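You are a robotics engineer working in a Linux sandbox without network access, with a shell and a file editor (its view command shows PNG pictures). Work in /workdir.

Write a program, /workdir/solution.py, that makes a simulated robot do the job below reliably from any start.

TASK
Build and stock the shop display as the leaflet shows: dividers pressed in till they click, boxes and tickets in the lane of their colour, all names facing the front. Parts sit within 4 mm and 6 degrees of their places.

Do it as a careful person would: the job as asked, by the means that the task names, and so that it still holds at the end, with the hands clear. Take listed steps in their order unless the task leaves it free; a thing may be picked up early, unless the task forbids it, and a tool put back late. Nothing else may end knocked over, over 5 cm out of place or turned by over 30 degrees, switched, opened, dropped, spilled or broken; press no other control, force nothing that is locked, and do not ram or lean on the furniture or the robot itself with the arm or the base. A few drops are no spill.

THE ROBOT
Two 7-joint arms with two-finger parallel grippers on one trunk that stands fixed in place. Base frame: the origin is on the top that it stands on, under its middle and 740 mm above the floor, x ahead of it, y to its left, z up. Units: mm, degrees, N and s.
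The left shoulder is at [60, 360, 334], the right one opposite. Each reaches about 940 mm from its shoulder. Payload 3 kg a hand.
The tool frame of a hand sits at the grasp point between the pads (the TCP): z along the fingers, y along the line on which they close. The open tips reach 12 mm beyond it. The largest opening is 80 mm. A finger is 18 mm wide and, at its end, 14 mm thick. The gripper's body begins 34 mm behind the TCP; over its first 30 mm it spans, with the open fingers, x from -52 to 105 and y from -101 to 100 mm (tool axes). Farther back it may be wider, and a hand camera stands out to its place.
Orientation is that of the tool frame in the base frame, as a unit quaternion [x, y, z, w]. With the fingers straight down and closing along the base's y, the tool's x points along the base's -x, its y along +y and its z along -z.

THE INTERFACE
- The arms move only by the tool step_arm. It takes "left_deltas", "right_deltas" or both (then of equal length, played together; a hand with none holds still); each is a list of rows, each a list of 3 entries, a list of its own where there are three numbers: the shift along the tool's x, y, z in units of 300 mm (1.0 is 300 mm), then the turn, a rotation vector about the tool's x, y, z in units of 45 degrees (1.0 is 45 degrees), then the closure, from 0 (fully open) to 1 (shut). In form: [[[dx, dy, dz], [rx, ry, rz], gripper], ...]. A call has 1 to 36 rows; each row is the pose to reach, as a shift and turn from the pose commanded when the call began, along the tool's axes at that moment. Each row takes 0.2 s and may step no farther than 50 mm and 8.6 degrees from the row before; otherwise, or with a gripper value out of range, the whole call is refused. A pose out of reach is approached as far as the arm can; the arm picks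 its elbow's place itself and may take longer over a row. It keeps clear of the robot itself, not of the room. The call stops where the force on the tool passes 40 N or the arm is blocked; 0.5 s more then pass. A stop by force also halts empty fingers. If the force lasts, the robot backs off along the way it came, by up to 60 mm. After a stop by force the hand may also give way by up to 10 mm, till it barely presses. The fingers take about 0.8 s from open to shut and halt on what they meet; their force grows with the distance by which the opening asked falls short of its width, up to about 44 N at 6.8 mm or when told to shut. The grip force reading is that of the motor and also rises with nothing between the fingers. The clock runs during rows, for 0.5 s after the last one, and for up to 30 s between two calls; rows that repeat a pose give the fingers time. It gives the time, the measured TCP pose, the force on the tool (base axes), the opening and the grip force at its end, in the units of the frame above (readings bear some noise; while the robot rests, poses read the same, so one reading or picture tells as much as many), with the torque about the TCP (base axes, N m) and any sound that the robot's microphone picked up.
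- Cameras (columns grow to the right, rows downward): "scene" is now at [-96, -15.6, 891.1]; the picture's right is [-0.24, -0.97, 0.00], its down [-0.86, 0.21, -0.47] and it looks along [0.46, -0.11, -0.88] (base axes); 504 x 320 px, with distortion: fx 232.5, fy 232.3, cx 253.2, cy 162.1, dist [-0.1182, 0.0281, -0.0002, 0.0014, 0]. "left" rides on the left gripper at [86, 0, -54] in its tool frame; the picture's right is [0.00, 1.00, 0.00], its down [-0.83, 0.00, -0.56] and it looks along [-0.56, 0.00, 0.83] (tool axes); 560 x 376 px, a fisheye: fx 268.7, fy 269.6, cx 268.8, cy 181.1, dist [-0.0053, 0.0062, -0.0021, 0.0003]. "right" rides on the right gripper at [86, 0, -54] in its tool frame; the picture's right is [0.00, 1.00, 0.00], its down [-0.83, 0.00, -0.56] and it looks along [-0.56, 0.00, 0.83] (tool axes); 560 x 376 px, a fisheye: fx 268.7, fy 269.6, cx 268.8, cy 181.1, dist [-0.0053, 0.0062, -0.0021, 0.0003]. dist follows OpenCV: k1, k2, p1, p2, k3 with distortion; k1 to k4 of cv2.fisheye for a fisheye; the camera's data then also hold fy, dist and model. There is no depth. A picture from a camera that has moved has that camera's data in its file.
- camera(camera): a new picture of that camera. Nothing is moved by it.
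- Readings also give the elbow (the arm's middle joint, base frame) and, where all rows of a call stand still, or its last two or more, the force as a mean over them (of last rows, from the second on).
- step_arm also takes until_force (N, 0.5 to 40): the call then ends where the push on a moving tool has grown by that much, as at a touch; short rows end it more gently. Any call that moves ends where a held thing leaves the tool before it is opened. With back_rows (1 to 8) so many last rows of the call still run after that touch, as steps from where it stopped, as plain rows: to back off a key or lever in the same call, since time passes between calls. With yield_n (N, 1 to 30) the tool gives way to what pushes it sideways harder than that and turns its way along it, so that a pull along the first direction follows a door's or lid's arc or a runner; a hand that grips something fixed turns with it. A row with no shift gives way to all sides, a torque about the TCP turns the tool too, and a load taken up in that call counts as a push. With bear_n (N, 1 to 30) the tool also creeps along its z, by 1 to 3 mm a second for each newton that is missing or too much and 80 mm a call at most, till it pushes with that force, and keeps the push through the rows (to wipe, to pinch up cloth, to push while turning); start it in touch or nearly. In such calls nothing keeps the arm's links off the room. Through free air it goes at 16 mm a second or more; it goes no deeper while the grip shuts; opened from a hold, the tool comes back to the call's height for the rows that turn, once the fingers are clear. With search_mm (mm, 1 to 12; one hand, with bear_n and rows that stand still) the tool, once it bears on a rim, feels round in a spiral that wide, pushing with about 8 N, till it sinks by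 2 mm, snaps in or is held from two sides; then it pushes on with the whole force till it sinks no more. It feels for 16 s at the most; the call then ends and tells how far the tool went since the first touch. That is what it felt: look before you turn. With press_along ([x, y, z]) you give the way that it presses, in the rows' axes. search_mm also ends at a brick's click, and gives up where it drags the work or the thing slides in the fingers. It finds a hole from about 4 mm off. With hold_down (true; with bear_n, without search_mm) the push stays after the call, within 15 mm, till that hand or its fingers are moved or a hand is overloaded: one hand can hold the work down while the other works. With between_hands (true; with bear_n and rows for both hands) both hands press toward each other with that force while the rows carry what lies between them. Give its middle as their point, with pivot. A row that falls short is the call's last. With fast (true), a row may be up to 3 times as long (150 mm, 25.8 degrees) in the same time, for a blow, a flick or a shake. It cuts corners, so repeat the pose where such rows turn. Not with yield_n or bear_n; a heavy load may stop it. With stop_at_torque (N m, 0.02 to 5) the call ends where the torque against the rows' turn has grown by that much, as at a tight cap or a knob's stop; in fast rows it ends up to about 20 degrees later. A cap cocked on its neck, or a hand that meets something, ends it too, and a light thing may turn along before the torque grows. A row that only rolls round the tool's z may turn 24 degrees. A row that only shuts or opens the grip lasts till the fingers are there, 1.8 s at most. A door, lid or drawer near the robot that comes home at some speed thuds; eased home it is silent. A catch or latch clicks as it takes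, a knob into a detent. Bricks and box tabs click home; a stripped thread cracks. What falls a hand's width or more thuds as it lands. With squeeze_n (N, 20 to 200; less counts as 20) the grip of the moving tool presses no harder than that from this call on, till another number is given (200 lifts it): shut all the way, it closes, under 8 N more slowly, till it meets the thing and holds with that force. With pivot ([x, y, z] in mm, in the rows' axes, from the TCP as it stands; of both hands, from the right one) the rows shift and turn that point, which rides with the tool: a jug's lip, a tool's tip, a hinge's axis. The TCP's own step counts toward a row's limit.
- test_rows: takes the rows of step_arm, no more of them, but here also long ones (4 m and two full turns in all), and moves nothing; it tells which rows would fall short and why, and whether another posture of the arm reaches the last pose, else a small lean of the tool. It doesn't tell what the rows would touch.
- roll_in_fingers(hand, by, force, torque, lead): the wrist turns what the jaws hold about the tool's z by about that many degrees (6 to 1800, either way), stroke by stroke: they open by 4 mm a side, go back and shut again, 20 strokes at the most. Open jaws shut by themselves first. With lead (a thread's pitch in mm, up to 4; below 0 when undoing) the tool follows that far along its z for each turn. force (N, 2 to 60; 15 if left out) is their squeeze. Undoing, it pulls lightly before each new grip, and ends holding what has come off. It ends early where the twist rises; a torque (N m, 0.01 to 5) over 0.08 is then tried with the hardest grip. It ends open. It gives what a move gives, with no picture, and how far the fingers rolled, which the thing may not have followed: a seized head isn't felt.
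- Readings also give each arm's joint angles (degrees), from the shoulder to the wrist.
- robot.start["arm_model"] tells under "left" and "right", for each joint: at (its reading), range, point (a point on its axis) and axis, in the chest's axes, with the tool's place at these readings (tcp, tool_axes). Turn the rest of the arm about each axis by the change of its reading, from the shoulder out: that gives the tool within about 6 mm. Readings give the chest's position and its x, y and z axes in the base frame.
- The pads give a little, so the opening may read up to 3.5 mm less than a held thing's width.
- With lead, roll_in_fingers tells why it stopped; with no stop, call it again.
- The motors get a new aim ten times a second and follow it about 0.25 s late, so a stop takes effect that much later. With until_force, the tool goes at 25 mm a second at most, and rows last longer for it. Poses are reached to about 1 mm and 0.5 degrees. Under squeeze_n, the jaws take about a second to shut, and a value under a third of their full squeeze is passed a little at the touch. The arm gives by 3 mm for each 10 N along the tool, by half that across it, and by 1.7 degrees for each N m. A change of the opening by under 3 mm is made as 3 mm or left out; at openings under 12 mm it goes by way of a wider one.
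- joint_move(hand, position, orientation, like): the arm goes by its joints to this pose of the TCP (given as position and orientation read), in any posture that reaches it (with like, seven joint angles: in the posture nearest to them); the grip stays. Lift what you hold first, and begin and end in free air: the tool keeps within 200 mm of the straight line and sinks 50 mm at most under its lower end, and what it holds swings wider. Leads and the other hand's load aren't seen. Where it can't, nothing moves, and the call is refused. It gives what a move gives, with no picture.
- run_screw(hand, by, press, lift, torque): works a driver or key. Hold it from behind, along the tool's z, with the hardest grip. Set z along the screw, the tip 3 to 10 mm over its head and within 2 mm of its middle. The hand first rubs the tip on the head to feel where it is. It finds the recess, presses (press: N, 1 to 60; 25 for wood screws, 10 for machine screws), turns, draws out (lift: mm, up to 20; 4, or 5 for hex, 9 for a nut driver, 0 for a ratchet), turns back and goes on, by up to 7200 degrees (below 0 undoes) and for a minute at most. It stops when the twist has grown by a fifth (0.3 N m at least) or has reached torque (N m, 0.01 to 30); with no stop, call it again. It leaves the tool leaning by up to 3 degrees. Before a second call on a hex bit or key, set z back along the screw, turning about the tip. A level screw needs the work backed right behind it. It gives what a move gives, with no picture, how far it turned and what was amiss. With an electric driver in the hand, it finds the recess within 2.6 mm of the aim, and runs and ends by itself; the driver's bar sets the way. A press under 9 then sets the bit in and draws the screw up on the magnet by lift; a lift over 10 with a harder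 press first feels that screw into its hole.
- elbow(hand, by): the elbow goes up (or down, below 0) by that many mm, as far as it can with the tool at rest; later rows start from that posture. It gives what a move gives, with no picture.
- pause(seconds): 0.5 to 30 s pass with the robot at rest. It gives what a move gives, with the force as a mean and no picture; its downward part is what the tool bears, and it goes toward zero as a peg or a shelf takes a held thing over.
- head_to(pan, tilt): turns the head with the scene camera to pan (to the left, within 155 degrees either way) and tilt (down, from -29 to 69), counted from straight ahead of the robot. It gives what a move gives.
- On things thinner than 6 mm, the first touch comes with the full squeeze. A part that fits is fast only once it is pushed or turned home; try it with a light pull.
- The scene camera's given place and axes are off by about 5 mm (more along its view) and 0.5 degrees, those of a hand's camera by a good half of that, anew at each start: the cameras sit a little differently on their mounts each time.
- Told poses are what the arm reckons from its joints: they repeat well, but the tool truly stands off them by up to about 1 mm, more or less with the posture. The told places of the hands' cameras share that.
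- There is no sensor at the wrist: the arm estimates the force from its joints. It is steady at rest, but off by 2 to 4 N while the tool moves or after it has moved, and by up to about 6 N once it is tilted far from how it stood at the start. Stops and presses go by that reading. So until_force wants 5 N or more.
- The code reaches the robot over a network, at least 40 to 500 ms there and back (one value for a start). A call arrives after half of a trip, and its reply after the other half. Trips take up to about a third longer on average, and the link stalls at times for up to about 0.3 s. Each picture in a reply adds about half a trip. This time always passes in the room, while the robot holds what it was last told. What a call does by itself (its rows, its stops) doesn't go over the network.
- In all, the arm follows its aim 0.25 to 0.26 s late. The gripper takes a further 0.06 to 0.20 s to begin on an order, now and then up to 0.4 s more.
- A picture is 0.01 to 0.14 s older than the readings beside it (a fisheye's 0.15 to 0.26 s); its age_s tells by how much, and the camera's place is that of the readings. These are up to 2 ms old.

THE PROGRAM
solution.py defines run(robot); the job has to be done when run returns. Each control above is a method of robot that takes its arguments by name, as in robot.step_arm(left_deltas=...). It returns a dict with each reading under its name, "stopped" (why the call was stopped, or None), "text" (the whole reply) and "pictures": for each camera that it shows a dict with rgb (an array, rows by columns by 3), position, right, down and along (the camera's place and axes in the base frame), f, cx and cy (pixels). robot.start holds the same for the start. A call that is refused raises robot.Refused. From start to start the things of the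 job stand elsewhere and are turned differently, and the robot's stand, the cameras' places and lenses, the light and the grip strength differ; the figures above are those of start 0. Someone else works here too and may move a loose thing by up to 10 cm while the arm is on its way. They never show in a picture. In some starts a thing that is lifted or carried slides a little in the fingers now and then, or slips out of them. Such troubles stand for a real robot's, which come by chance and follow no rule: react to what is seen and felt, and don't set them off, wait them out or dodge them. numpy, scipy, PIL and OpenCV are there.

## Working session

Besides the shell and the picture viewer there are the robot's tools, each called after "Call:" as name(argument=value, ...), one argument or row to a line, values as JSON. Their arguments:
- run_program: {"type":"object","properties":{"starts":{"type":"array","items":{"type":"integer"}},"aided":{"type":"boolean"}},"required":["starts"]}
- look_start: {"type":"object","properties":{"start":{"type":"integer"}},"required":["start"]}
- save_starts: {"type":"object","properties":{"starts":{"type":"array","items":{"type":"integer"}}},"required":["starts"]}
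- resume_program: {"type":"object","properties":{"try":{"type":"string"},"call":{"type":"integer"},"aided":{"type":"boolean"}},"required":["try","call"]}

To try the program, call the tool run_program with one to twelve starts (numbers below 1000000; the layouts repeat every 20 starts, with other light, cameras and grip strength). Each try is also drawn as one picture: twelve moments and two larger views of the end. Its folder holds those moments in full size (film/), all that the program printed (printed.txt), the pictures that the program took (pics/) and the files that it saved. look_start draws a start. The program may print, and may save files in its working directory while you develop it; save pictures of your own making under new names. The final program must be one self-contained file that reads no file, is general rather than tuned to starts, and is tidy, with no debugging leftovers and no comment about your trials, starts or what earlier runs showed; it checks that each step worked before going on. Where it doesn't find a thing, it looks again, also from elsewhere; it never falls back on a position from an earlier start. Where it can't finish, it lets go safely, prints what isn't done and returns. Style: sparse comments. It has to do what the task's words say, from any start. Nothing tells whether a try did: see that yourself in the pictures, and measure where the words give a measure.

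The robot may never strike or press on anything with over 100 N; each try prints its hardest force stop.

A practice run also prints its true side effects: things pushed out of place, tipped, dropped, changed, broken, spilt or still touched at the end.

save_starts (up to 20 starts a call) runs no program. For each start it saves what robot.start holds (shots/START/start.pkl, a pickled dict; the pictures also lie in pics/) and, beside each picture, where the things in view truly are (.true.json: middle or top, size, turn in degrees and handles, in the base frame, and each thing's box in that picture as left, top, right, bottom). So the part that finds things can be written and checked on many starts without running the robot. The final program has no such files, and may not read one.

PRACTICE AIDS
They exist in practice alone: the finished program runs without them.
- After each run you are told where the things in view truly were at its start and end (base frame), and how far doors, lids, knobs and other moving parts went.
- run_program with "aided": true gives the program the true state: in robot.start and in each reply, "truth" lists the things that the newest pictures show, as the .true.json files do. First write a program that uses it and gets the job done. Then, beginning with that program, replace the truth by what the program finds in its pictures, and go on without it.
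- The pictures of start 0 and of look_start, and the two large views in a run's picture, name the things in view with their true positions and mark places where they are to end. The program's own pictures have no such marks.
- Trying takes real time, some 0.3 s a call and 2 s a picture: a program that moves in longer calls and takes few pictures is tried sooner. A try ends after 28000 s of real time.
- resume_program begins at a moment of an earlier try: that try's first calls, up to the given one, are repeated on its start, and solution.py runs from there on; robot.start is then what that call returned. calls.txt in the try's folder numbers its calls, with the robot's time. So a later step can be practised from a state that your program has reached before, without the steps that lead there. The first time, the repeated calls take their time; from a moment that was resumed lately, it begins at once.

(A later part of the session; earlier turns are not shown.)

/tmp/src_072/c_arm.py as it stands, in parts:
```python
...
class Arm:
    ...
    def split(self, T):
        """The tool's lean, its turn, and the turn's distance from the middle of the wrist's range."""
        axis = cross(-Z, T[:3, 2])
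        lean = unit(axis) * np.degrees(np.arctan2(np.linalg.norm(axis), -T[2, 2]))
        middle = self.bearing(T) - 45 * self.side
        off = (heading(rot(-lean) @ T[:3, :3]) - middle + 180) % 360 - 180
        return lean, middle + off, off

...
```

Call:
run_program(
  starts=[290,291,292,293,294,295,296,297,298,299],
)

```text
start 290: the program ran to its end; ended at 1049 s after 589 calls; force stops 0; side effects: none; picture: runs/072_start290/film.png
truly, at the start (base frame, mm): front rail middle [340.0, -260.0, 26.0], turned -90.0 degrees; back panel middle [410.0, -260.0, 85.0], turned -90.0 degrees; teal floss box middle [288.0, 350.0, 45.0], turned -84.0 degrees; teal floss box middle [388.0, 180.0, 45.0], turned -100.0 degrees; teal price ticket middle [203.0, 270.0, 28.0], turned -90.0 degrees; orange plaster box middle [288.0, 265.0, 45.0], turned -20.0 degrees; orange plaster box middle [370.0, 368.0, 45.0], turned 145.0 degrees; orange price ticket middle [203.0, 190.0, 28.0], turned -90.0 degrees; purple cotton bud box middle [304.0, 166.0, 45.0], turned 57.0 degrees; purple cotton bud box middle [388.0, 265.0, 45.0], turned -76.0 degrees; purple price ticket middle [203.0, 350.0, 28.0], turned -90.0 degrees; lane divider middle [233.0, -175.0, 42.0], turned -90.0 degrees; lane divider middle [233.0, -231.0, 42.0], turned -90.0 degrees; lane divider middle [233.0, -287.0, 42.0], turned -90.0 degrees; lane divider middle [233.0, -343.0, 42.0], turned -90.0 degrees; display leaflet middle [568.0, 325.0, 133.0], turned -92.0 degrees
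truly, at the end (base frame, mm): front rail middle [258.0, 10.0, 35.0], turned -90.0 degrees; back panel middle [345.0, 11.0, 94.0], turned -90.0 degrees; teal floss box middle [324.0, 63.0, 90.0], turned -90.0 degrees; teal floss box middle [280.0, 65.0, 66.0], turned -90.0 degrees; teal price ticket middle [257.0, 64.0, 41.0], turned -90.0 degrees; orange plaster box middle [280.0, 10.0, 66.0], turned -91.0 degrees; orange plaster box middle [324.0, 11.0, 90.0], turned -91.0 degrees; orange price ticket middle [257.0, 10.0, 41.0], turned -90.0 degrees; purple cotton bud box middle [281.0, -42.0, 66.0], turned -90.0 degrees; purple cotton bud box middle [324.0, -44.0, 90.0], turned -90.0 degrees; purple price ticket middle [257.0, -44.0, 41.0], turned -90.0 degrees; lane divider middle [303.0, 91.0, 51.0], turned -90.0 degrees; lane divider middle [303.0, 37.0, 51.0], turned -90.0 degrees; lane divider middle [303.0, -17.0, 51.0], turned -90.0 degrees; lane divider middle [303.0, -71.0, 51.0], turned -90.0 degrees
The display is built and stocked.

start 291: the program ran to its end; ended at 868 s after 526 calls; force stops 0; side effects: none; picture: runs/072_start291/film.png
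truly, at the start (base frame, mm): front rail middle [337.0, -267.0, 26.0], turned -173.0 degrees; back panel middle [461.0, -410.0, 85.0], turned -90.0 degrees; teal floss box middle [338.0, 200.0, 45.0], turned -84.0 degrees; teal floss box middle [438.0, 30.0, 45.0], turned -100.0 degrees; teal price ticket middle [253.0, 120.0, 28.0], turned -90.0 degrees; orange plaster box middle [338.0, 115.0, 45.0], turned -20.0 degrees; orange plaster box middle [425.0, 217.0, 45.0], turned -169.0 degrees; orange price ticket middle [253.0, 40.0, 28.0], turned -90.0 degrees; purple cotton bud box middle [351.0, 51.0, 45.0], turned -80.0 degrees; purple cotton bud box middle [438.0, 115.0, 45.0], turned -76.0 degrees; purple price ticket middle [253.0, 200.0, 28.0], turned -90.0 degrees; lane divider middle [283.0, -325.0, 42.0], turned -90.0 degrees; lane divider middle [283.0, -381.0, 42.0], turned -90.0 degrees; lane divider middle [283.0, -437.0, 42.0], turned -90.0 degrees; lane divider middle [283.0, -493.0, 42.0], turned -90.0 degrees; display leaflet middle [617.0, 183.0, 133.0], turned -91.0 degrees
truly, at the end (base frame, mm): front rail middle [308.0, -140.0, 35.0], turned -90.0 degrees; back panel middle [395.0, -141.0, 94.0], turned -90.0 degrees; teal floss box middle [374.0, -87.0, 90.0], turned -91.0 degrees; teal floss box middle [329.0, -87.0, 66.0], turned -90.0 degrees; teal price ticket middle [308.0, -87.0, 41.0], turned -90.0 degrees; orange plaster box middle [329.0, -140.0, 66.0], turned -91.0 degrees; orange plaster box middle [373.0, -140.0, 90.0], turned -91.0 degrees; orange price ticket middle [306.0, -140.0, 41.0], turned -90.0 degrees; purple cotton bud box middle [329.0, -194.0, 66.0], turned -91.0 degrees; purple cotton bud box middle [372.0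, -194.0, 90.0], turned -90.0 degrees; purple price ticket middle [307.0, -195.0, 41.0], turned -90.0 degrees; lane divider middle [353.0, -60.0, 51.0], turned -91.0 degrees; lane divider middle [353.0, -114.0, 51.0], turned -90.0 degrees; lane divider middle [353.0, -168.0, 51.0], turned -91.0 degrees; lane divider middle [352.0, -222.0, 51.0], turned -91.0 degrees; display base middle [353.0, -141.0, 34.0], turned -90.0 degrees
The display is built and stocked.

start 292: the program ran to its end; ended at 875 s after 515 calls; force stops 0; side effects: none; picture: runs/072_start292/film.png
truly, at the start (base frame, mm): front rail middle [390.0, -260.0, 26.0], turned -90.0 degrees; back panel middle [460.0, -260.0, 85.0], turned -90.0 degrees; teal floss box middle [338.0, 350.0, 45.0], turned -84.0 degrees; teal floss box middle [419.0, 198.0, 45.0], turned 77.0 degrees; teal price ticket middle [253.0, 270.0, 28.0], turned -90.0 degrees; orange plaster box middle [338.0, 265.0, 45.0], turned -20.0 degrees; orange plaster box middle [438.0, 350.0, 45.0], turned -90.0 degrees; orange price ticket middle [253.0, 190.0, 28.0], turned -90.0 degrees; purple cotton bud box middle [338.0, 180.0, 45.0], turned -98.0 degrees; purple cotton bud box middle [438.0, 265.0, 45.0], turned -76.0 degrees; purple price ticket middle [253.0, 350.0, 28.0], turned -90.0 degrees; lane divider middle [283.0, -175.0, 42.0], turned -90.0 degrees; lane divider middle [283.0, -231.0, 42.0], turned -90.0 degrees; lane divider middle [283.0, -287.0, 42.0], turned -90.0 degrees; lane divider middle [283.0, -343.0, 42.0], turned -90.0 degrees; display leaflet middle [622.0, 356.0, 133.0], turned -90.0 degrees
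truly, at the end (base frame, mm): front rail middle [307.0, 10.0, 35.0], turned -90.0 degrees; back panel middle [395.0, 10.0, 94.0], turned -90.0 degrees; teal floss box middle [372.0, 65.0, 90.0], turned -90.0 degrees; teal floss box middle [330.0, 64.0, 66.0], turned -90.0 degrees; teal price ticket middle [307.0, 64.0, 41.0], turned -90.0 degrees; orange plaster box middle [330.0, 10.0, 66.0], turned -91.0 degrees; orange plaster box middle [372.0, 11.0, 90.0], turned -90.0 degrees; orange price ticket middle [307.0, 10.0, 41.0], turned -90.0 degrees; purple cotton bud box middle [330.0, -44.0, 66.0], turned -90.0 degrees; purple cotton bud box middle [373.0, -44.0, 90.0], turned -90.0 degrees; purple price ticket middle [306.0, -44.0, 41.0], turned -90.0 degrees; lane divider middle [353.0, 91.0, 51.0], turned -90.0 degrees; lane divider middle [353.0, 37.0, 51.0], turned -90.0 degrees; lane divider middle [352.0, -17.0, 51.0], turned -90.0 degrees; lane divider middle [352.0, -71.0, 51.0], turned -90.0 degrees
The display is built and stocked.

start 293: the program ran to its end; ended at 885 s after 541 calls; force stops 0; side effects: none; picture: runs/072_start293/film.png
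truly, at the start (base frame, mm): front rail middle [390.0, -360.0, 26.0], turned -90.0 degrees; back panel middle [460.0, -360.0, 85.0], turned -90.0 degrees; teal floss box middle [338.0, 250.0, 45.0], turned -84.0 degrees; teal floss box middle [438.0, 80.0, 45.0], turned -100.0 degrees; teal price ticket middle [253.0, 170.0, 28.0], turned -90.0 degrees; orange plaster box middle [338.0, 165.0, 45.0], turned -20.0 degrees; orange plaster box middle [438.0, 250.0, 45.0], turned -90.0 degrees; orange price ticket middle [253.0, 90.0, 28.0], turned -90.0 degrees; purple cotton bud box middle [338.0, 80.0, 45.0], turned -98.0 degrees; purple cotton bud box middle [426.0, 184.0, 45.0], turned -100.0 degrees; purple price ticket middle [253.0, 250.0, 28.0], turned -90.0 degrees; lane divider middle [283.0, -275.0, 42.0], turned -90.0 degrees; lane divider middle [283.0, -331.0, 42.0], turned -90.0 degrees; lane divider middle [283.0, -387.0, 42.0], turned -90.0 degrees; lane divider middle [283.0, -443.0, 42.0], turned -90.0 degrees; display leaflet middle [617.0, 176.0, 133.0], turned -92.0 degrees
truly, at the end (base frame, mm): front rail middle [309.0, -89.0, 35.0], turned -91.0 degrees; back panel middle [396.0, -90.0, 94.0], turned -90.0 degrees; teal floss box middle [375.0, -37.0, 90.0], turned -91.0 degrees; teal floss box middle [331.0, -37.0, 66.0], turned -90.0 degrees; teal price ticket middle [308.0, -35.0, 41.0], turned -91.0 degrees; orange plaster box middle [331.0, -91.0, 66.0], turned -91.0 degrees; orange plaster box middle [374.0, -89.0, 90.0], turned -91.0 degrees; orange price ticket middle [308.0, -90.0, 41.0], turned -91.0 degrees; purple cotton bud box middle [331.0, -143.0, 66.0], turned -91.0 degrees; purple cotton bud box middle [373.0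, -145.0, 90.0], turned -90.0 degrees; purple price ticket middle [307.0, -143.0, 41.0], turned -91.0 degrees; lane divider middle [354.0, -9.0, 51.0], turned -91.0 degrees; lane divider middle [354.0, -63.0, 51.0], turned -90.0 degrees; lane divider middle [353.0, -117.0, 51.0], turned -91.0 degrees; lane divider middle [353.0, -171.0, 51.0], turned -91.0 degrees; display base middle [354.0, -90.0, 34.0], turned -91.0 degrees
The display is built and stocked.

start 294: the program ran to its end; ended at 1132 s after 585 calls; force stops 0; side effects: none; picture: runs/072_start294/film.png
truly, at the start (base frame, mm): front rail middle [390.0, -360.0, 26.0], turned -90.0 degrees; back panel middle [460.0, -360.0, 85.0], turned -90.0 degrees; teal floss box middle [338.0, 250.0, 45.0], turned -84.0 degrees; teal floss box middle [438.0, 80.0, 45.0], turned -100.0 degrees; teal price ticket middle [253.0, 170.0, 28.0], turned -90.0 degrees; orange plaster box middle [338.0, 165.0, 45.0], turned -20.0 degrees; orange plaster box middle [438.0, 250.0, 45.0], turned -90.0 degrees; orange price ticket middle [253.0, 90.0, 28.0], turned -90.0 degrees; purple cotton bud box middle [338.0, 80.0, 45.0], turned -98.0 degrees; purple cotton bud box middle [455.0, 184.0, 45.0], turned 48.0 degrees; purple price ticket middle [253.0, 250.0, 28.0], turned -90.0 degrees; lane divider middle [283.0, -275.0, 42.0], turned -90.0 degrees; lane divider middle [283.0, -331.0, 42.0], turned -90.0 degrees; lane divider middle [283.0, -387.0, 42.0], turned -90.0 degrees; lane divider middle [283.0, -443.0, 42.0], turned -90.0 degrees; display leaflet middle [615.0, 230.0, 133.0], turned -91.0 degrees
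truly, at the end (base frame, mm): front rail middle [308.0, -90.0, 35.0], turned -90.0 degrees; back panel middle [395.0, -89.0, 94.0], turned -90.0 degrees; teal floss box middle [373.0, -36.0, 90.0], turned -90.0 degrees; teal floss box middle [331.0, -36.0, 66.0], turned -90.0 degrees; teal price ticket middle [308.0, -36.0, 41.0], turned -90.0 degrees; orange plaster box middle [331.0, -88.0, 66.0], turned -90.0 degrees; orange plaster box middle [373.0, -90.0, 90.0], turned -90.0 degrees; orange price ticket middle [307.0, -90.0, 41.0], turned -90.0 degrees; purple cotton bud box middle [331.0, -144.0, 66.0], turned -90.0 degrees; purple cotton bud box middle [371.0, -144.0, 90.0], turned -90.0 degrees; purple price ticket middle [307.0, -144.0, 41.0], turned -90.0 degrees; lane divider middle [353.0, -9.0, 51.0], turned -90.0 degrees; lane divider middle [353.0, -63.0, 51.0], turned -90.0 degrees; lane divider middle [353.0, -117.0, 51.0], turned -90.0 degrees; lane divider middle [353.0, -171.0, 51.0], turned -90.0 degrees; display base middle [353.0, -90.0, 34.0], turned -90.0 degrees
Trouble with the purple box: stopped in row 3 (right hand): the held thing left the tool.
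Trouble with the teal ticket: stopped in row 11 (right hand): the held thing left the tool.
The display is built and stocked.

start 295: the program ran to its end; ended at 924 s after 523 calls; force stops 0; side effects: none; picture: runs/072_start295/film.png
truly, at the start (base frame, mm): front rail middle [390.0, -410.0, 26.0], turned -90.0 degrees; back panel middle [460.0, -410.0, 85.0], turned -90.0 degrees; teal floss box middle [338.0, 200.0, 45.0], turned -84.0 degrees; teal floss box middle [435.0, 47.0, 45.0], turned 74.0 degrees; teal price ticket middle [253.0, 120.0, 28.0], turned -90.0 degrees; orange plaster box middle [338.0, 129.0, 45.0], turned -139.0 degrees; orange plaster box middle [438.0, 200.0, 45.0], turned -90.0 degrees; orange price ticket middle [253.0, 40.0, 28.0], turned -90.0 degrees; purple cotton bud box middle [338.0, 30.0, 45.0], turned -98.0 degrees; purple cotton bud box middle [438.0, 115.0, 45.0], turned -76.0 degrees; purple price ticket middle [253.0, 200.0, 28.0], turned -90.0 degrees; lane divider middle [283.0, -325.0, 42.0], turned -90.0 degrees; lane divider middle [283.0, -381.0, 42.0], turned -90.0 degrees; lane divider middle [283.0, -437.0, 42.0], turned -90.0 degrees; lane divider middle [283.0, -493.0, 42.0], turned -90.0 degrees; display leaflet middle [623.0, 190.0, 133.0], turned -90.0 degrees
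truly, at the end (base frame, mm): front rail middle [308.0, -140.0, 35.0], turned -90.0 degrees; back panel middle [395.0, -140.0, 94.0], turned -90.0 degrees; teal floss box middle [373.0, -86.0, 90.0], turned -90.0 degrees; teal floss box middle [331.0, -85.0, 66.0], turned -90.0 degrees; teal price ticket middle [308.0, -86.0, 41.0], turned -90.0 degrees; orange plaster box middle [329.0, -139.0, 66.0], turned -90.0 degrees; orange plaster box middle [373.0, -141.0, 90.0], turned -90.0 degrees; orange price ticket middle [307.0, -140.0, 41.0], turned -90.0 degrees; purple cotton bud box middle [330.0, -193.0, 66.0], turned -90.0 degrees; purple cotton bud box middle [373.0, -194.0, 90.0], turned -90.0 degrees; purple price ticket middle [307.0, -193.0, 41.0], turned -90.0 degrees; lane divider middle [353.0, -59.0, 51.0], turned -90.0 degrees; lane divider middle [353.0, -113.0, 51.0], turned -90.0 degrees; lane divider middle [353.0, -167.0, 51.0], turned -90.0 degrees; lane divider middle [353.0, -221.0, 51.0], turned -90.0 degrees; display base middle [353.0, -140.0, 34.0], turned -90.0 degrees
The display is built and stocked.

start 296: the program ran to its end; ended at 910 s after 522 calls; force stops 0; side effects: none; picture: runs/072_start296/film.png
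truly, at the start (base frame, mm): front rail middle [367.0, -290.0, 26.0], turned -95.0 degrees; back panel middle [461.0, -310.0, 85.0], turned -90.0 degrees; teal floss box middle [338.0, 300.0, 45.0], turned -84.0 degrees; teal floss box middle [447.0, 138.0, 45.0], turned -51.0 degrees; teal price ticket middle [253.0, 220.0, 28.0], turned -90.0 degrees; orange plaster box middle [338.0, 215.0, 45.0], turned -20.0 degrees; orange plaster box middle [457.0, 284.0, 45.0], turned -128.0 degrees; orange price ticket middle [253.0, 140.0, 28.0], turned -90.0 degrees; purple cotton bud box middle [338.0, 130.0, 45.0], turned -98.0 degrees; purple cotton bud box middle [438.0, 215.0, 45.0], turned -76.0 degrees; purple price ticket middle [253.0, 300.0, 28.0], turned -90.0 degrees; lane divider middle [283.0, -225.0, 42.0], turned -90.0 degrees; lane divider middle [283.0, -281.0, 42.0], turned -90.0 degrees; lane divider middle [283.0, -337.0, 42.0], turned -90.0 degrees; lane divider middle [283.0, -393.0, 42.0], turned -90.0 degrees; display leaflet middle [621.0, 268.0, 133.0], turned -91.0 degrees
truly, at the end (base frame, mm): front rail middle [308.0, -40.0, 35.0], turned -90.0 degrees; back panel middle [395.0, -41.0, 94.0], turned -91.0 degrees; teal floss box middle [373.0, 13.0, 90.0], turned -91.0 degrees; teal floss box middle [330.0, 13.0, 66.0], turned -90.0 degrees; teal price ticket middle [307.0, 13.0, 41.0], turned -90.0 degrees; orange plaster box middle [329.0, -40.0, 66.0], turned -91.0 degrees; orange plaster box middle [372.0, -40.0, 90.0], turned -91.0 degrees; orange price ticket middle [307.0, -40.0, 41.0], turned -90.0 degrees; purple cotton bud box middle [328.0, -94.0, 66.0], turned -91.0 degrees; purple cotton bud box middle [372.0, -94.0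, 90.0], turned -91.0 degrees; purple price ticket middle [307.0, -95.0, 41.0], turned -90.0 degrees; lane divider middle [353.0, 41.0, 51.0], turned -91.0 degrees; lane divider middle [353.0, -13.0, 51.0], turned -91.0 degrees; lane divider middle [352.0, -67.0, 51.0], turned -90.0 degrees; lane divider middle [352.0, -121.0, 51.0], turned -90.0 degrees
The display is built and stocked.

start 297: the program ran to its end; ended at 1152 s after 589 calls; force stops 0; side effects: none; picture: runs/072_start297/film.png
truly, at the start (base frame, mm): front rail middle [364.0, -274.0, 26.0], turned -89.0 degrees; back panel middle [460.0, -260.0, 85.0], turned -90.0 degrees; teal floss box middle [338.0, 350.0, 45.0], turned -84.0 degrees; teal floss box middle [438.0, 180.0, 45.0], turned -100.0 degrees; teal price ticket middle [253.0, 270.0, 28.0], turned -90.0 degrees; orange plaster box middle [338.0, 265.0, 45.0], turned -20.0 degrees; orange plaster box middle [438.0, 350.0, 45.0], turned -90.0 degrees; orange price ticket middle [253.0, 190.0, 28.0], turned -90.0 degrees; purple cotton bud box middle [338.0, 180.0, 45.0], turned -98.0 degrees; purple cotton bud box middle [438.0, 265.0, 45.0], turned -76.0 degrees; purple price ticket middle [253.0, 350.0, 28.0], turned -90.0 degrees; lane divider middle [283.0, -175.0, 42.0], turned -90.0 degrees; lane divider middle [283.0, -231.0, 42.0], turned -90.0 degrees; lane divider middle [283.0, -287.0, 42.0], turned -90.0 degrees; lane divider middle [283.0, -343.0, 42.0], turned -90.0 degrees; display leaflet middle [606.0, 358.0, 133.0], turned -90.0 degrees
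truly, at the end (base frame, mm): front rail middle [308.0, 10.0, 35.0], turned -90.0 degrees; back panel middle [395.0, 10.0, 94.0], turned -90.0 degrees; teal floss box middle [374.0, 64.0, 90.0], turned -90.0 degrees; teal floss box middle [331.0, 62.0, 66.0], turned -91.0 degrees; teal price ticket middle [307.0, 64.0, 41.0], turned -90.0 degrees; orange plaster box middle [330.0, 11.0, 66.0], turned -90.0 degrees; orange plaster box middle [374.0, 10.0, 90.0], turned -91.0 degrees; orange price ticket middle [308.0, 10.0, 41.0], turned -90.0 degrees; purple cotton bud box middle [331.0, -44.0, 66.0], turned -91.0 degrees; purple cotton bud box middle [373.0, -45.0, 90.0], turned -91.0 degrees; purple price ticket middle [308.0, -44.0, 41.0], turned -90.0 degrees; lane divider middle [353.0, 91.0, 51.0], turned -90.0 degrees; lane divider middle [353.0, 37.0, 51.0], turned -90.0 degrees; lane divider middle [353.0, -17.0, 51.0], turned -90.0 degrees; lane divider middle [353.0, -71.0, 51.0], turned -90.0 degrees
Trouble with the rail: the rail is the other way round.
The display is built and stocked.

start 298: the program ran to its end; ended at 1733 s after 783 calls; force stops 1, the hardest at 40 N; side effects: none; picture: runs/072_start298/film.png
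truly, at the start (base frame, mm): front rail middle [379.0, -312.0, 26.0], turned 84.0 degrees; back panel middle [410.0, -310.0, 85.0], turned -90.0 degrees; teal floss box middle [288.0, 300.0, 45.0], turned -84.0 degrees; teal floss box middle [388.0, 130.0, 45.0], turned -100.0 degrees; teal price ticket middle [203.0, 220.0, 28.0], turned -90.0 degrees; orange plaster box middle [288.0, 215.0, 45.0], turned -20.0 degrees; orange plaster box middle [406.0, 292.0, 45.0], turned 141.0 degrees; orange price ticket middle [203.0, 140.0, 28.0], turned -90.0 degrees; purple cotton bud box middle [288.0, 130.0, 45.0], turned -98.0 degrees; purple cotton bud box middle [388.0, 215.0, 45.0], turned -76.0 degrees; purple price ticket middle [203.0, 300.0, 28.0], turned -90.0 degrees; lane divider middle [233.0, -225.0, 42.0], turned -90.0 degrees; lane divider middle [233.0, -281.0, 42.0], turned -90.0 degrees; lane divider middle [233.0, -337.0, 42.0], turned -90.0 degrees; lane divider middle [233.0, -393.0, 42.0], turned -90.0 degrees; display leaflet middle [564.0, 228.0, 133.0], turned -92.0 degrees
truly, at the end (base frame, mm): front rail middle [259.0, -42.0, 35.0], turned -89.0 degrees; back panel middle [346.0, -41.0, 94.0], turned -89.0 degrees; teal floss box middle [324.0, 12.0, 90.0], turned -90.0 degrees; teal floss box middle [281.0, 11.0, 66.0], turned -89.0 degrees; teal price ticket middle [257.0, 11.0, 41.0], turned -89.0 degrees; orange plaster box middle [282.0, -42.0, 66.0], turned -90.0 degrees; orange plaster box middle [325.0, -40.0, 90.0], turned -90.0 degrees; orange price ticket middle [258.0, -43.0, 41.0], turned -89.0 degrees; purple cotton bud box middle [282.0, -95.0, 66.0], turned -90.0 degrees; purple cotton bud box middle [325.0, -96.0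, 90.0], turned -90.0 degrees; purple price ticket middle [258.0, -97.0, 41.0], turned -89.0 degrees; lane divider middle [303.0, 39.0, 51.0], turned -90.0 degrees; lane divider middle [304.0, -15.0, 51.0], turned -90.0 degrees; lane divider middle [304.0, -69.0, 51.0], turned -89.0 degrees; lane divider middle [305.0, -123.0, 51.0], turned -89.0 degrees
Trouble with the teal ticket: stopped in row 25 (right hand): the held thing left the tool.
The display is built and stocked.

start 299: the program ran to its end; ended at 1859 s after 995 calls; force stops 0; side effects: none; picture: runs/072_start299/film.png
truly, at the start (base frame, mm): front rail middle [340.0, -360.0, 26.0], turned -90.0 degrees; back panel middle [410.0, -360.0, 85.0], turned -90.0 degrees; teal floss box middle [300.0, 269.0, 45.0], turned 174.0 degrees; teal floss box middle [408.0, 60.0, 45.0], turned 95.0 degrees; teal price ticket middle [203.0, 170.0, 28.0], turned -90.0 degrees; orange plaster box middle [288.0, 165.0, 45.0], turned -20.0 degrees; orange plaster box middle [388.0, 250.0, 45.0], turned -90.0 degrees; orange price ticket middle [203.0, 90.0, 28.0], turned -90.0 degrees; purple cotton bud box middle [288.0, 80.0, 45.0], turned -98.0 degrees; purple cotton bud box middle [388.0, 165.0, 45.0], turned -76.0 degrees; purple price ticket middle [203.0, 250.0, 28.0], turned -90.0 degrees; lane divider middle [233.0, -275.0, 42.0], turned -90.0 degrees; lane divider middle [233.0, -331.0, 42.0], turned -90.0 degrees; lane divider middle [233.0, -387.0, 42.0], turned -90.0 degrees; lane divider middle [233.0, -443.0, 42.0], turned -90.0 degrees; display leaflet middle [565.0, 196.0, 133.0], turned -89.0 degrees
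truly, at the end (base frame, mm): front rail middle [257.0, -90.0, 35.0], turned -90.0 degrees; back panel middle [346.0, -90.0, 94.0], turned -90.0 degrees; teal floss box middle [281.0, -36.0, 66.0], turned -90.0 degrees; teal floss box middle [324.0, -36.0, 90.0], turned -90.0 degrees; teal price ticket middle [257.0, -36.0, 41.0], turned -90.0 degrees; orange plaster box middle [281.0, -90.0, 66.0], turned -90.0 degrees; orange plaster box middle [324.0, -90.0, 90.0], turned -90.0 degrees; orange price ticket middle [255.0, -89.0, 41.0], turned -90.0 degrees; purple cotton bud box middle [281.0, -143.0, 66.0], turned -90.0 degrees; purple cotton bud box middle [324.0, -144.0, 90.0], turned -90.0 degrees; purple price ticket middle [257.0, -144.0, 41.0], turned -90.0 degrees; lane divider middle [303.0, -9.0, 51.0], turned -90.0 degrees; lane divider middle [303.0, -63.0, 51.0], turned -90.0 degrees; lane divider middle [303.0, -117.0, 51.0], turned -90.0 degrees; lane divider middle [303.0, -171.0, 51.0], turned -90.0 degrees; display base middle [303.0, -90.0, 34.0], turned -90.0 degrees
Trouble with the purple ticket: stopped in row 32 (right hand): the held thing left the tool.
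Trouble with the purple ticket: the purple ticket is not where it was.
Trouble with the purple ticket: the purple ticket is the other way round.
Trouble with the purple ticket: stopped in row 11 (right hand): the held thing left the tool.
Trouble with the purple ticket: the fingers missed the purple ticket.
Trouble with the purple ticket: the fingers missed the purple ticket.
Trouble with the purple ticket: the purple ticket is the other way round.
The display is built and stocked.
```

```bash
cd /workdir && ls runs/072_start299 runs/072_start299/film && python -c "
import cv2,glob
for f in sorted(glob.glob('runs/072_start299/film/*'))[-3:]+['runs/072_start299/film.png']: print(f, cv2.imread(f).shape)
" && ls runs/072_start299/pics | tail -8
```

```text
runs/072_start299:
calls.txt
film
film.png
pics
printed.txt
solution.py

runs/072_start299/film:
00_0s.png
01_45s.png
02_107s.png
03_167s.png
04_276s.png
05_433s.png
06_674s.png
07_881s.png
08_1092s.png
09_1282s.png
10_1583s.png
11_1859s.png
runs/072_start299/film/09_1282s.png (400, 640, 3)
runs/072_start299/film/10_1583s.png (400, 640, 3)
runs/072_start299/film/11_1859s.png (400, 640, 3)
runs/072_start299/film.png (1000, 1280, 3)
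977_left.json
977_left.png
980_left.json
980_left.png
984_left.json
984_left.png
996_right.json
996_right.png
```

View /workdir/runs/072_start299/film.png

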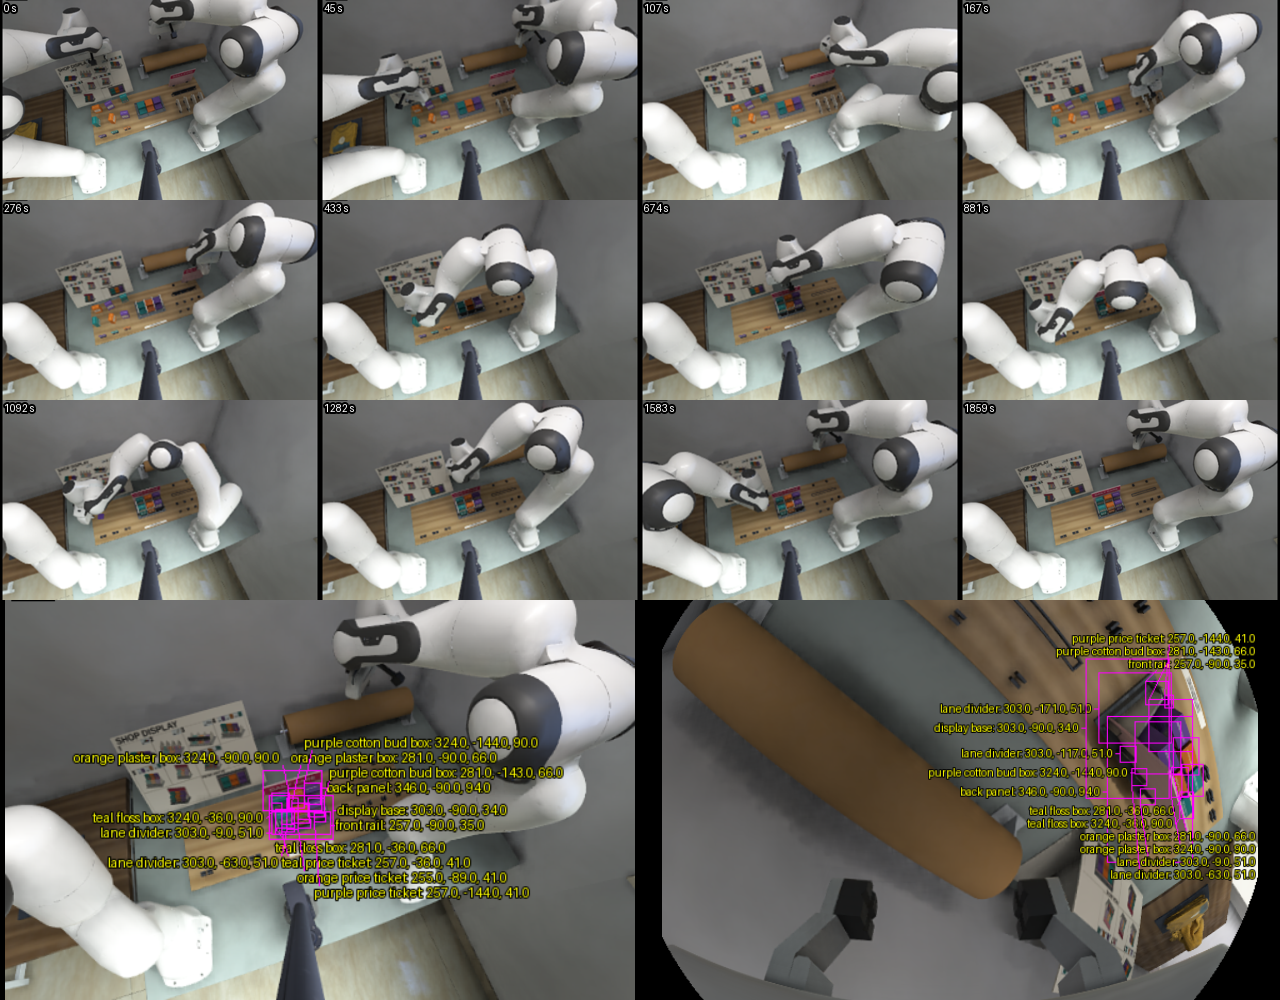

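```bash
cd /workdir && cat > dev/ends.py <<'P'
import sys, glob, cv2, numpy as np
ims=[]
for run in sys.argv[1:]:
    fs=sorted(glob.glob(f'{run}/pics/*.png'), key=lambda f:int(f.split('/')[-1].split('_')[0]))
    im=cv2.imread(fs[-1])[::-1,::-1]
    im=im[20:280,110:470]
    im=(255*(im/255.)**0.75).astype(np.uint8)
    im=cv2.resize(im,None,fx=1.4,fy=1.4,interpolation=cv2.INTER_CUBIC)
    cv2.putText(im,run[-3:],(5,22),0,0.7,(0,255,255),2); ims.append(im)
while len(ims)%3: ims.append(np.zeros_like(ims[0]))
cv2.imwrite('/tmp/ends.png',np.vstack([np.hstack(ims[i:i+3]) for i in range(0,len(ims),3)]))
P
python dev/ends.py runs/072_start29*
```

```text
(no output)
```

View /tmp/ends.png

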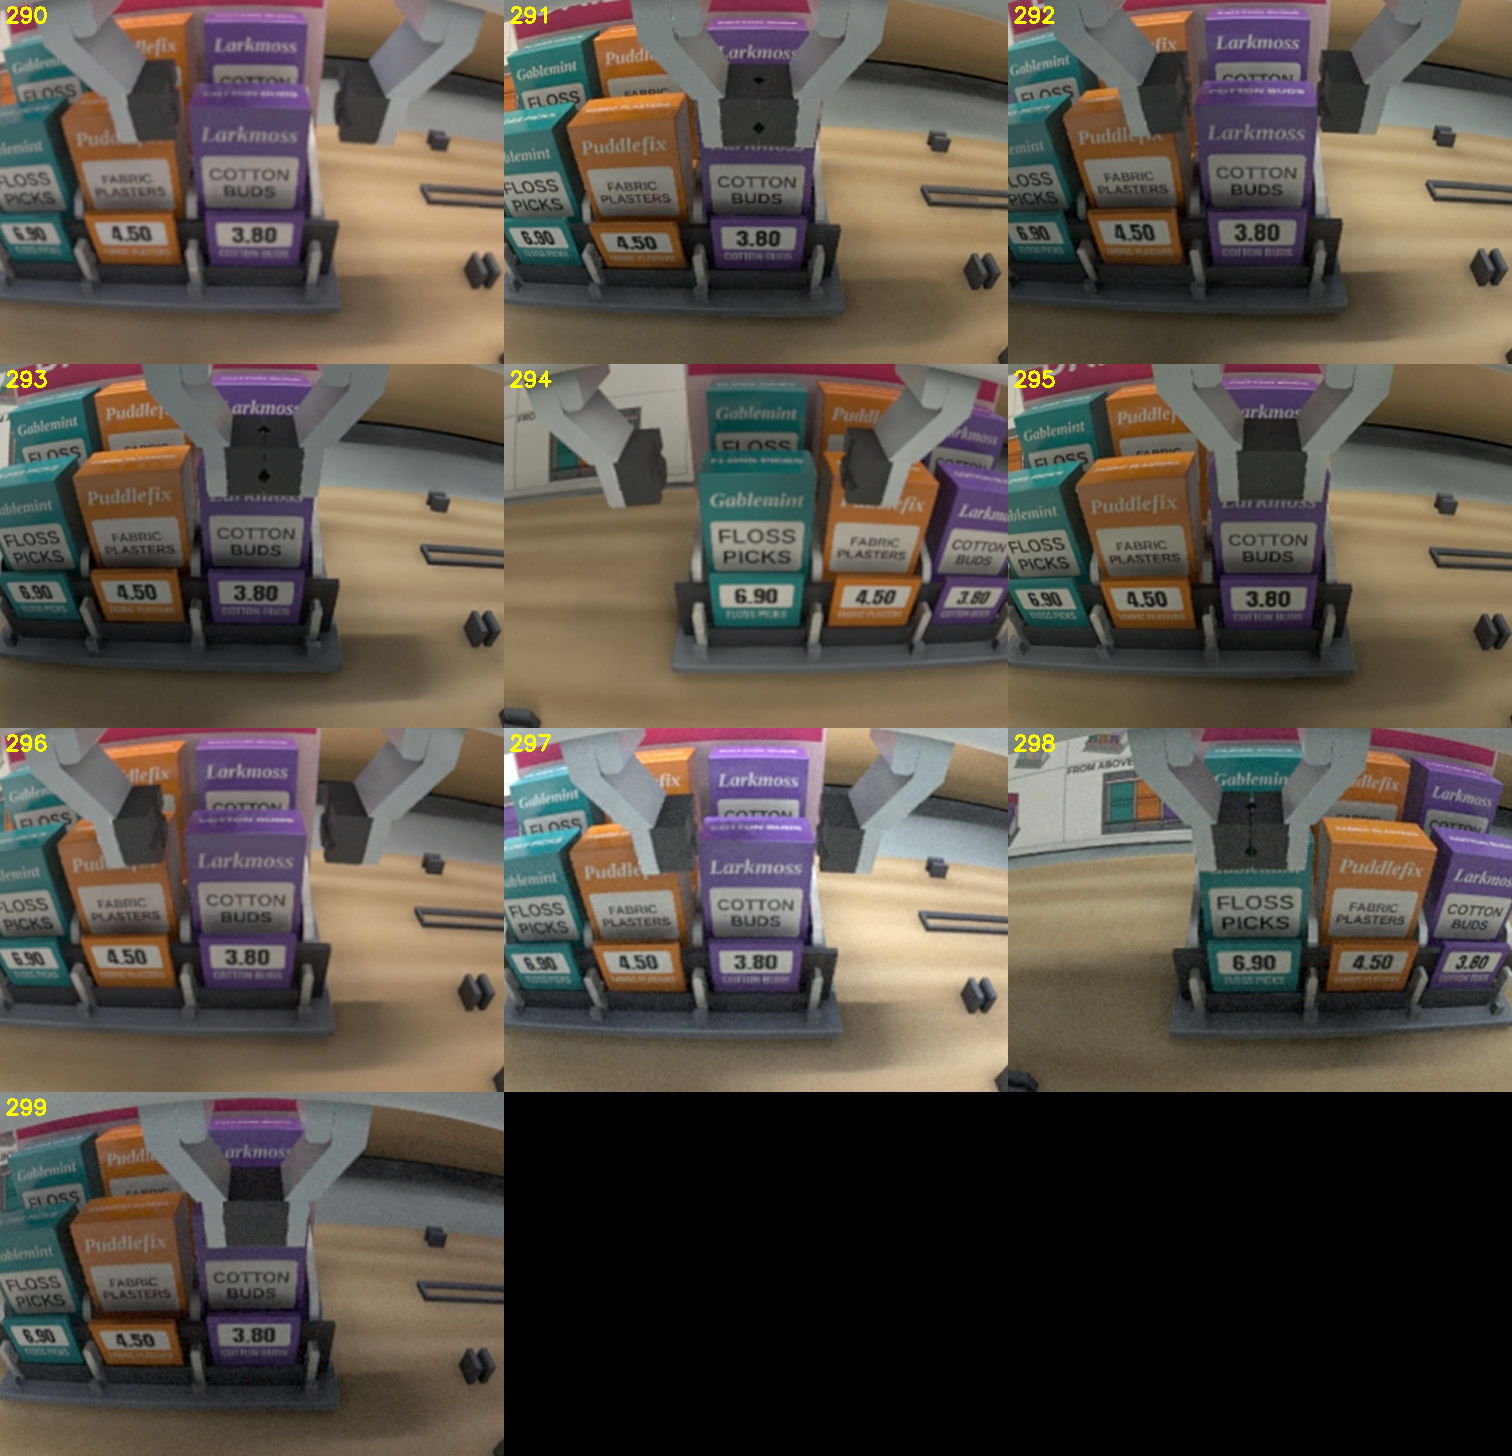

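```bash
cd /workdir && cat dev/endtilt.py; ls runs/072_start299/pics/*.png | sed 's/.*\///' | sort -n | tr '\n' ' '; echo; cat runs/072_start299/pics/996_right.json; echo; sed -n 1,3p runs/072_start299/calls.txt | cut -c1-200
```

```text
import pickle,glob,sys,os,numpy as np
from collections import Counter,defaultdict
C=defaultdict(Counter)
for d in sorted(sum([glob.glob(f'/workdir/runs/{p}*') for p in sys.argv[1:]],[])):
    if not os.path.exists(d+'/log.pkl') or 'built and stocked' not in open(d+'/printed.txt').read() and '044' not in d: continue
    L=pickle.load(open(d+'/log.pkl','rb'))
    cams=[r for n,k,r in L if n=='camera' and 'truth' in r][-3:]
    best={}
    for r in cams:
        for t in r['truth']: best[t['name'],tuple(np.round(np.array(t['centre'])/15))]=t
    for t in best.values():
        k=t['name'].split()[-1]; C[k][t['tilt']]+=1
        if t['tilt']>2 and k!='leaflet': print(d[-12:],t['name'],t['centre'],t['tilt'])
for k,c in C.items(): print(k,sorted(c.items()))
000_left.png 000_right.png 000_scene.png 006_scene.png 011_left.png 015_left.png 018_left.png 026_left.png 030_left.png 035_left.png 038_left.png 049_right.png 053_right.png 056_right.png 064_right.png 068_right.png 072_right.png 079_right.png 085_right.png 093_right.png 099_right.png 108_right.png 116_right.png 127_right.png 136_right.png 143_right.png 149_right.png 158_right.png 166_right.png 171_right.png 177_right.png 189_right.png 192_right.png 199_right.png 210_right.png 217_right.png 227_right.png 234_right.png 241_right.png 247_right.png 251_right.png 255_right.png 260_right.png 268_right.png 273_right.png 278_right.png 282_right.png 285_right.png 289_right.png 300_right.png 305_right.png 311_right.png 318_right.png 323_right.png 334_left.png 341_left.png 347_left.png 355_left.png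 362_left.png 369_left.png 376_left.png 384_left.png 394_left.png 397_left.png 403_left.png 407_left.png 416_left.png 421_left.png 431_right.png 438_right.png 443_right.png 446_right.png 452_right.png 457_right.png 472_right.png 481_right.png 496_left.png 504_left.png 518_left.png 529_right.png 536_right.png 556_left.png 568_right.png 585_left.png 588_left.png 594_left.png 599_left.png 605_left.png 608_left.png 620_right.png 623_right.png 626_right.png 631_right.png 637_right.png 647_left.png 650_left.png 653_left.png 660_left.png 663_left.png 667_left.png 679_right.png 682_right.png 686_right.png 692_right.png 705_left.png 723_right.png 726_right.png 729_right.png 732_right.png 736_right.png 742_right.png 758_right.png 770_right.png 773_right.png 776_right.png 780_right.png 784_right.png 788_right.png 806_left.png 809_left.png 824_right.png 827_right.png 830_right.png 834_right.png 838_right.png 842_right.png 860_right.png 863_right.png 873_right.png 876_right.png 879_right.png 883_right.png 887_right.png 891_right.png 901_left.png 908_left.png 917_left.png 920_left.png 923_left.png 935_right.png 946_left.png 967_left.png 970_left.png 973_left.png 977_left.png 980_left.png 984_left.png 996_right.png 1008_left.png 1018_left.png 1035_left.png 1038_left.png 1041_left.png 1044_left.png 1048_left.png 1051_left.png 1055_left.png 
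{"position": [472.4, 92.2, 118.5], "right": [0.006, -1.0, 0.0005], "down": [-0.839, -0.0048, 0.5441], "along": [-0.5441, -0.0037, -0.839], "f": 268.7, "cx": 268.8, "cy": 181.1, "fy": 269.6, "dist": [-0.0053, 0.0062, -0.0021, 0.0003], "model": "fisheye", "age_s": 0.211}
1 1.0 s step_arm
2 3.4 s joint_move
3 4.3 s step_arm
```

```bash
cd /workdir && python - <<'P'
import cv2, numpy as np
ims=[]
for n in ['496_left','504_left','518_left','529_right','536_right','556_left','1035_left','1041_left','1048_left']:
    im=cv2.imread(f'runs/072_start299/pics/{n}.png')[::-1,::-1]
    im=(255*(im/255.)**0.7).astype(np.uint8); im=np.ascontiguousarray(im)
    cv2.putText(im,n,(5,22),0,0.7,(0,255,255),2); ims.append(im)
cv2.imwrite('/tmp/v.png',np.vstack([np.hstack(ims[i:i+3]) for i in range(0,9,3)]))
P
```

```text
(no output)
```

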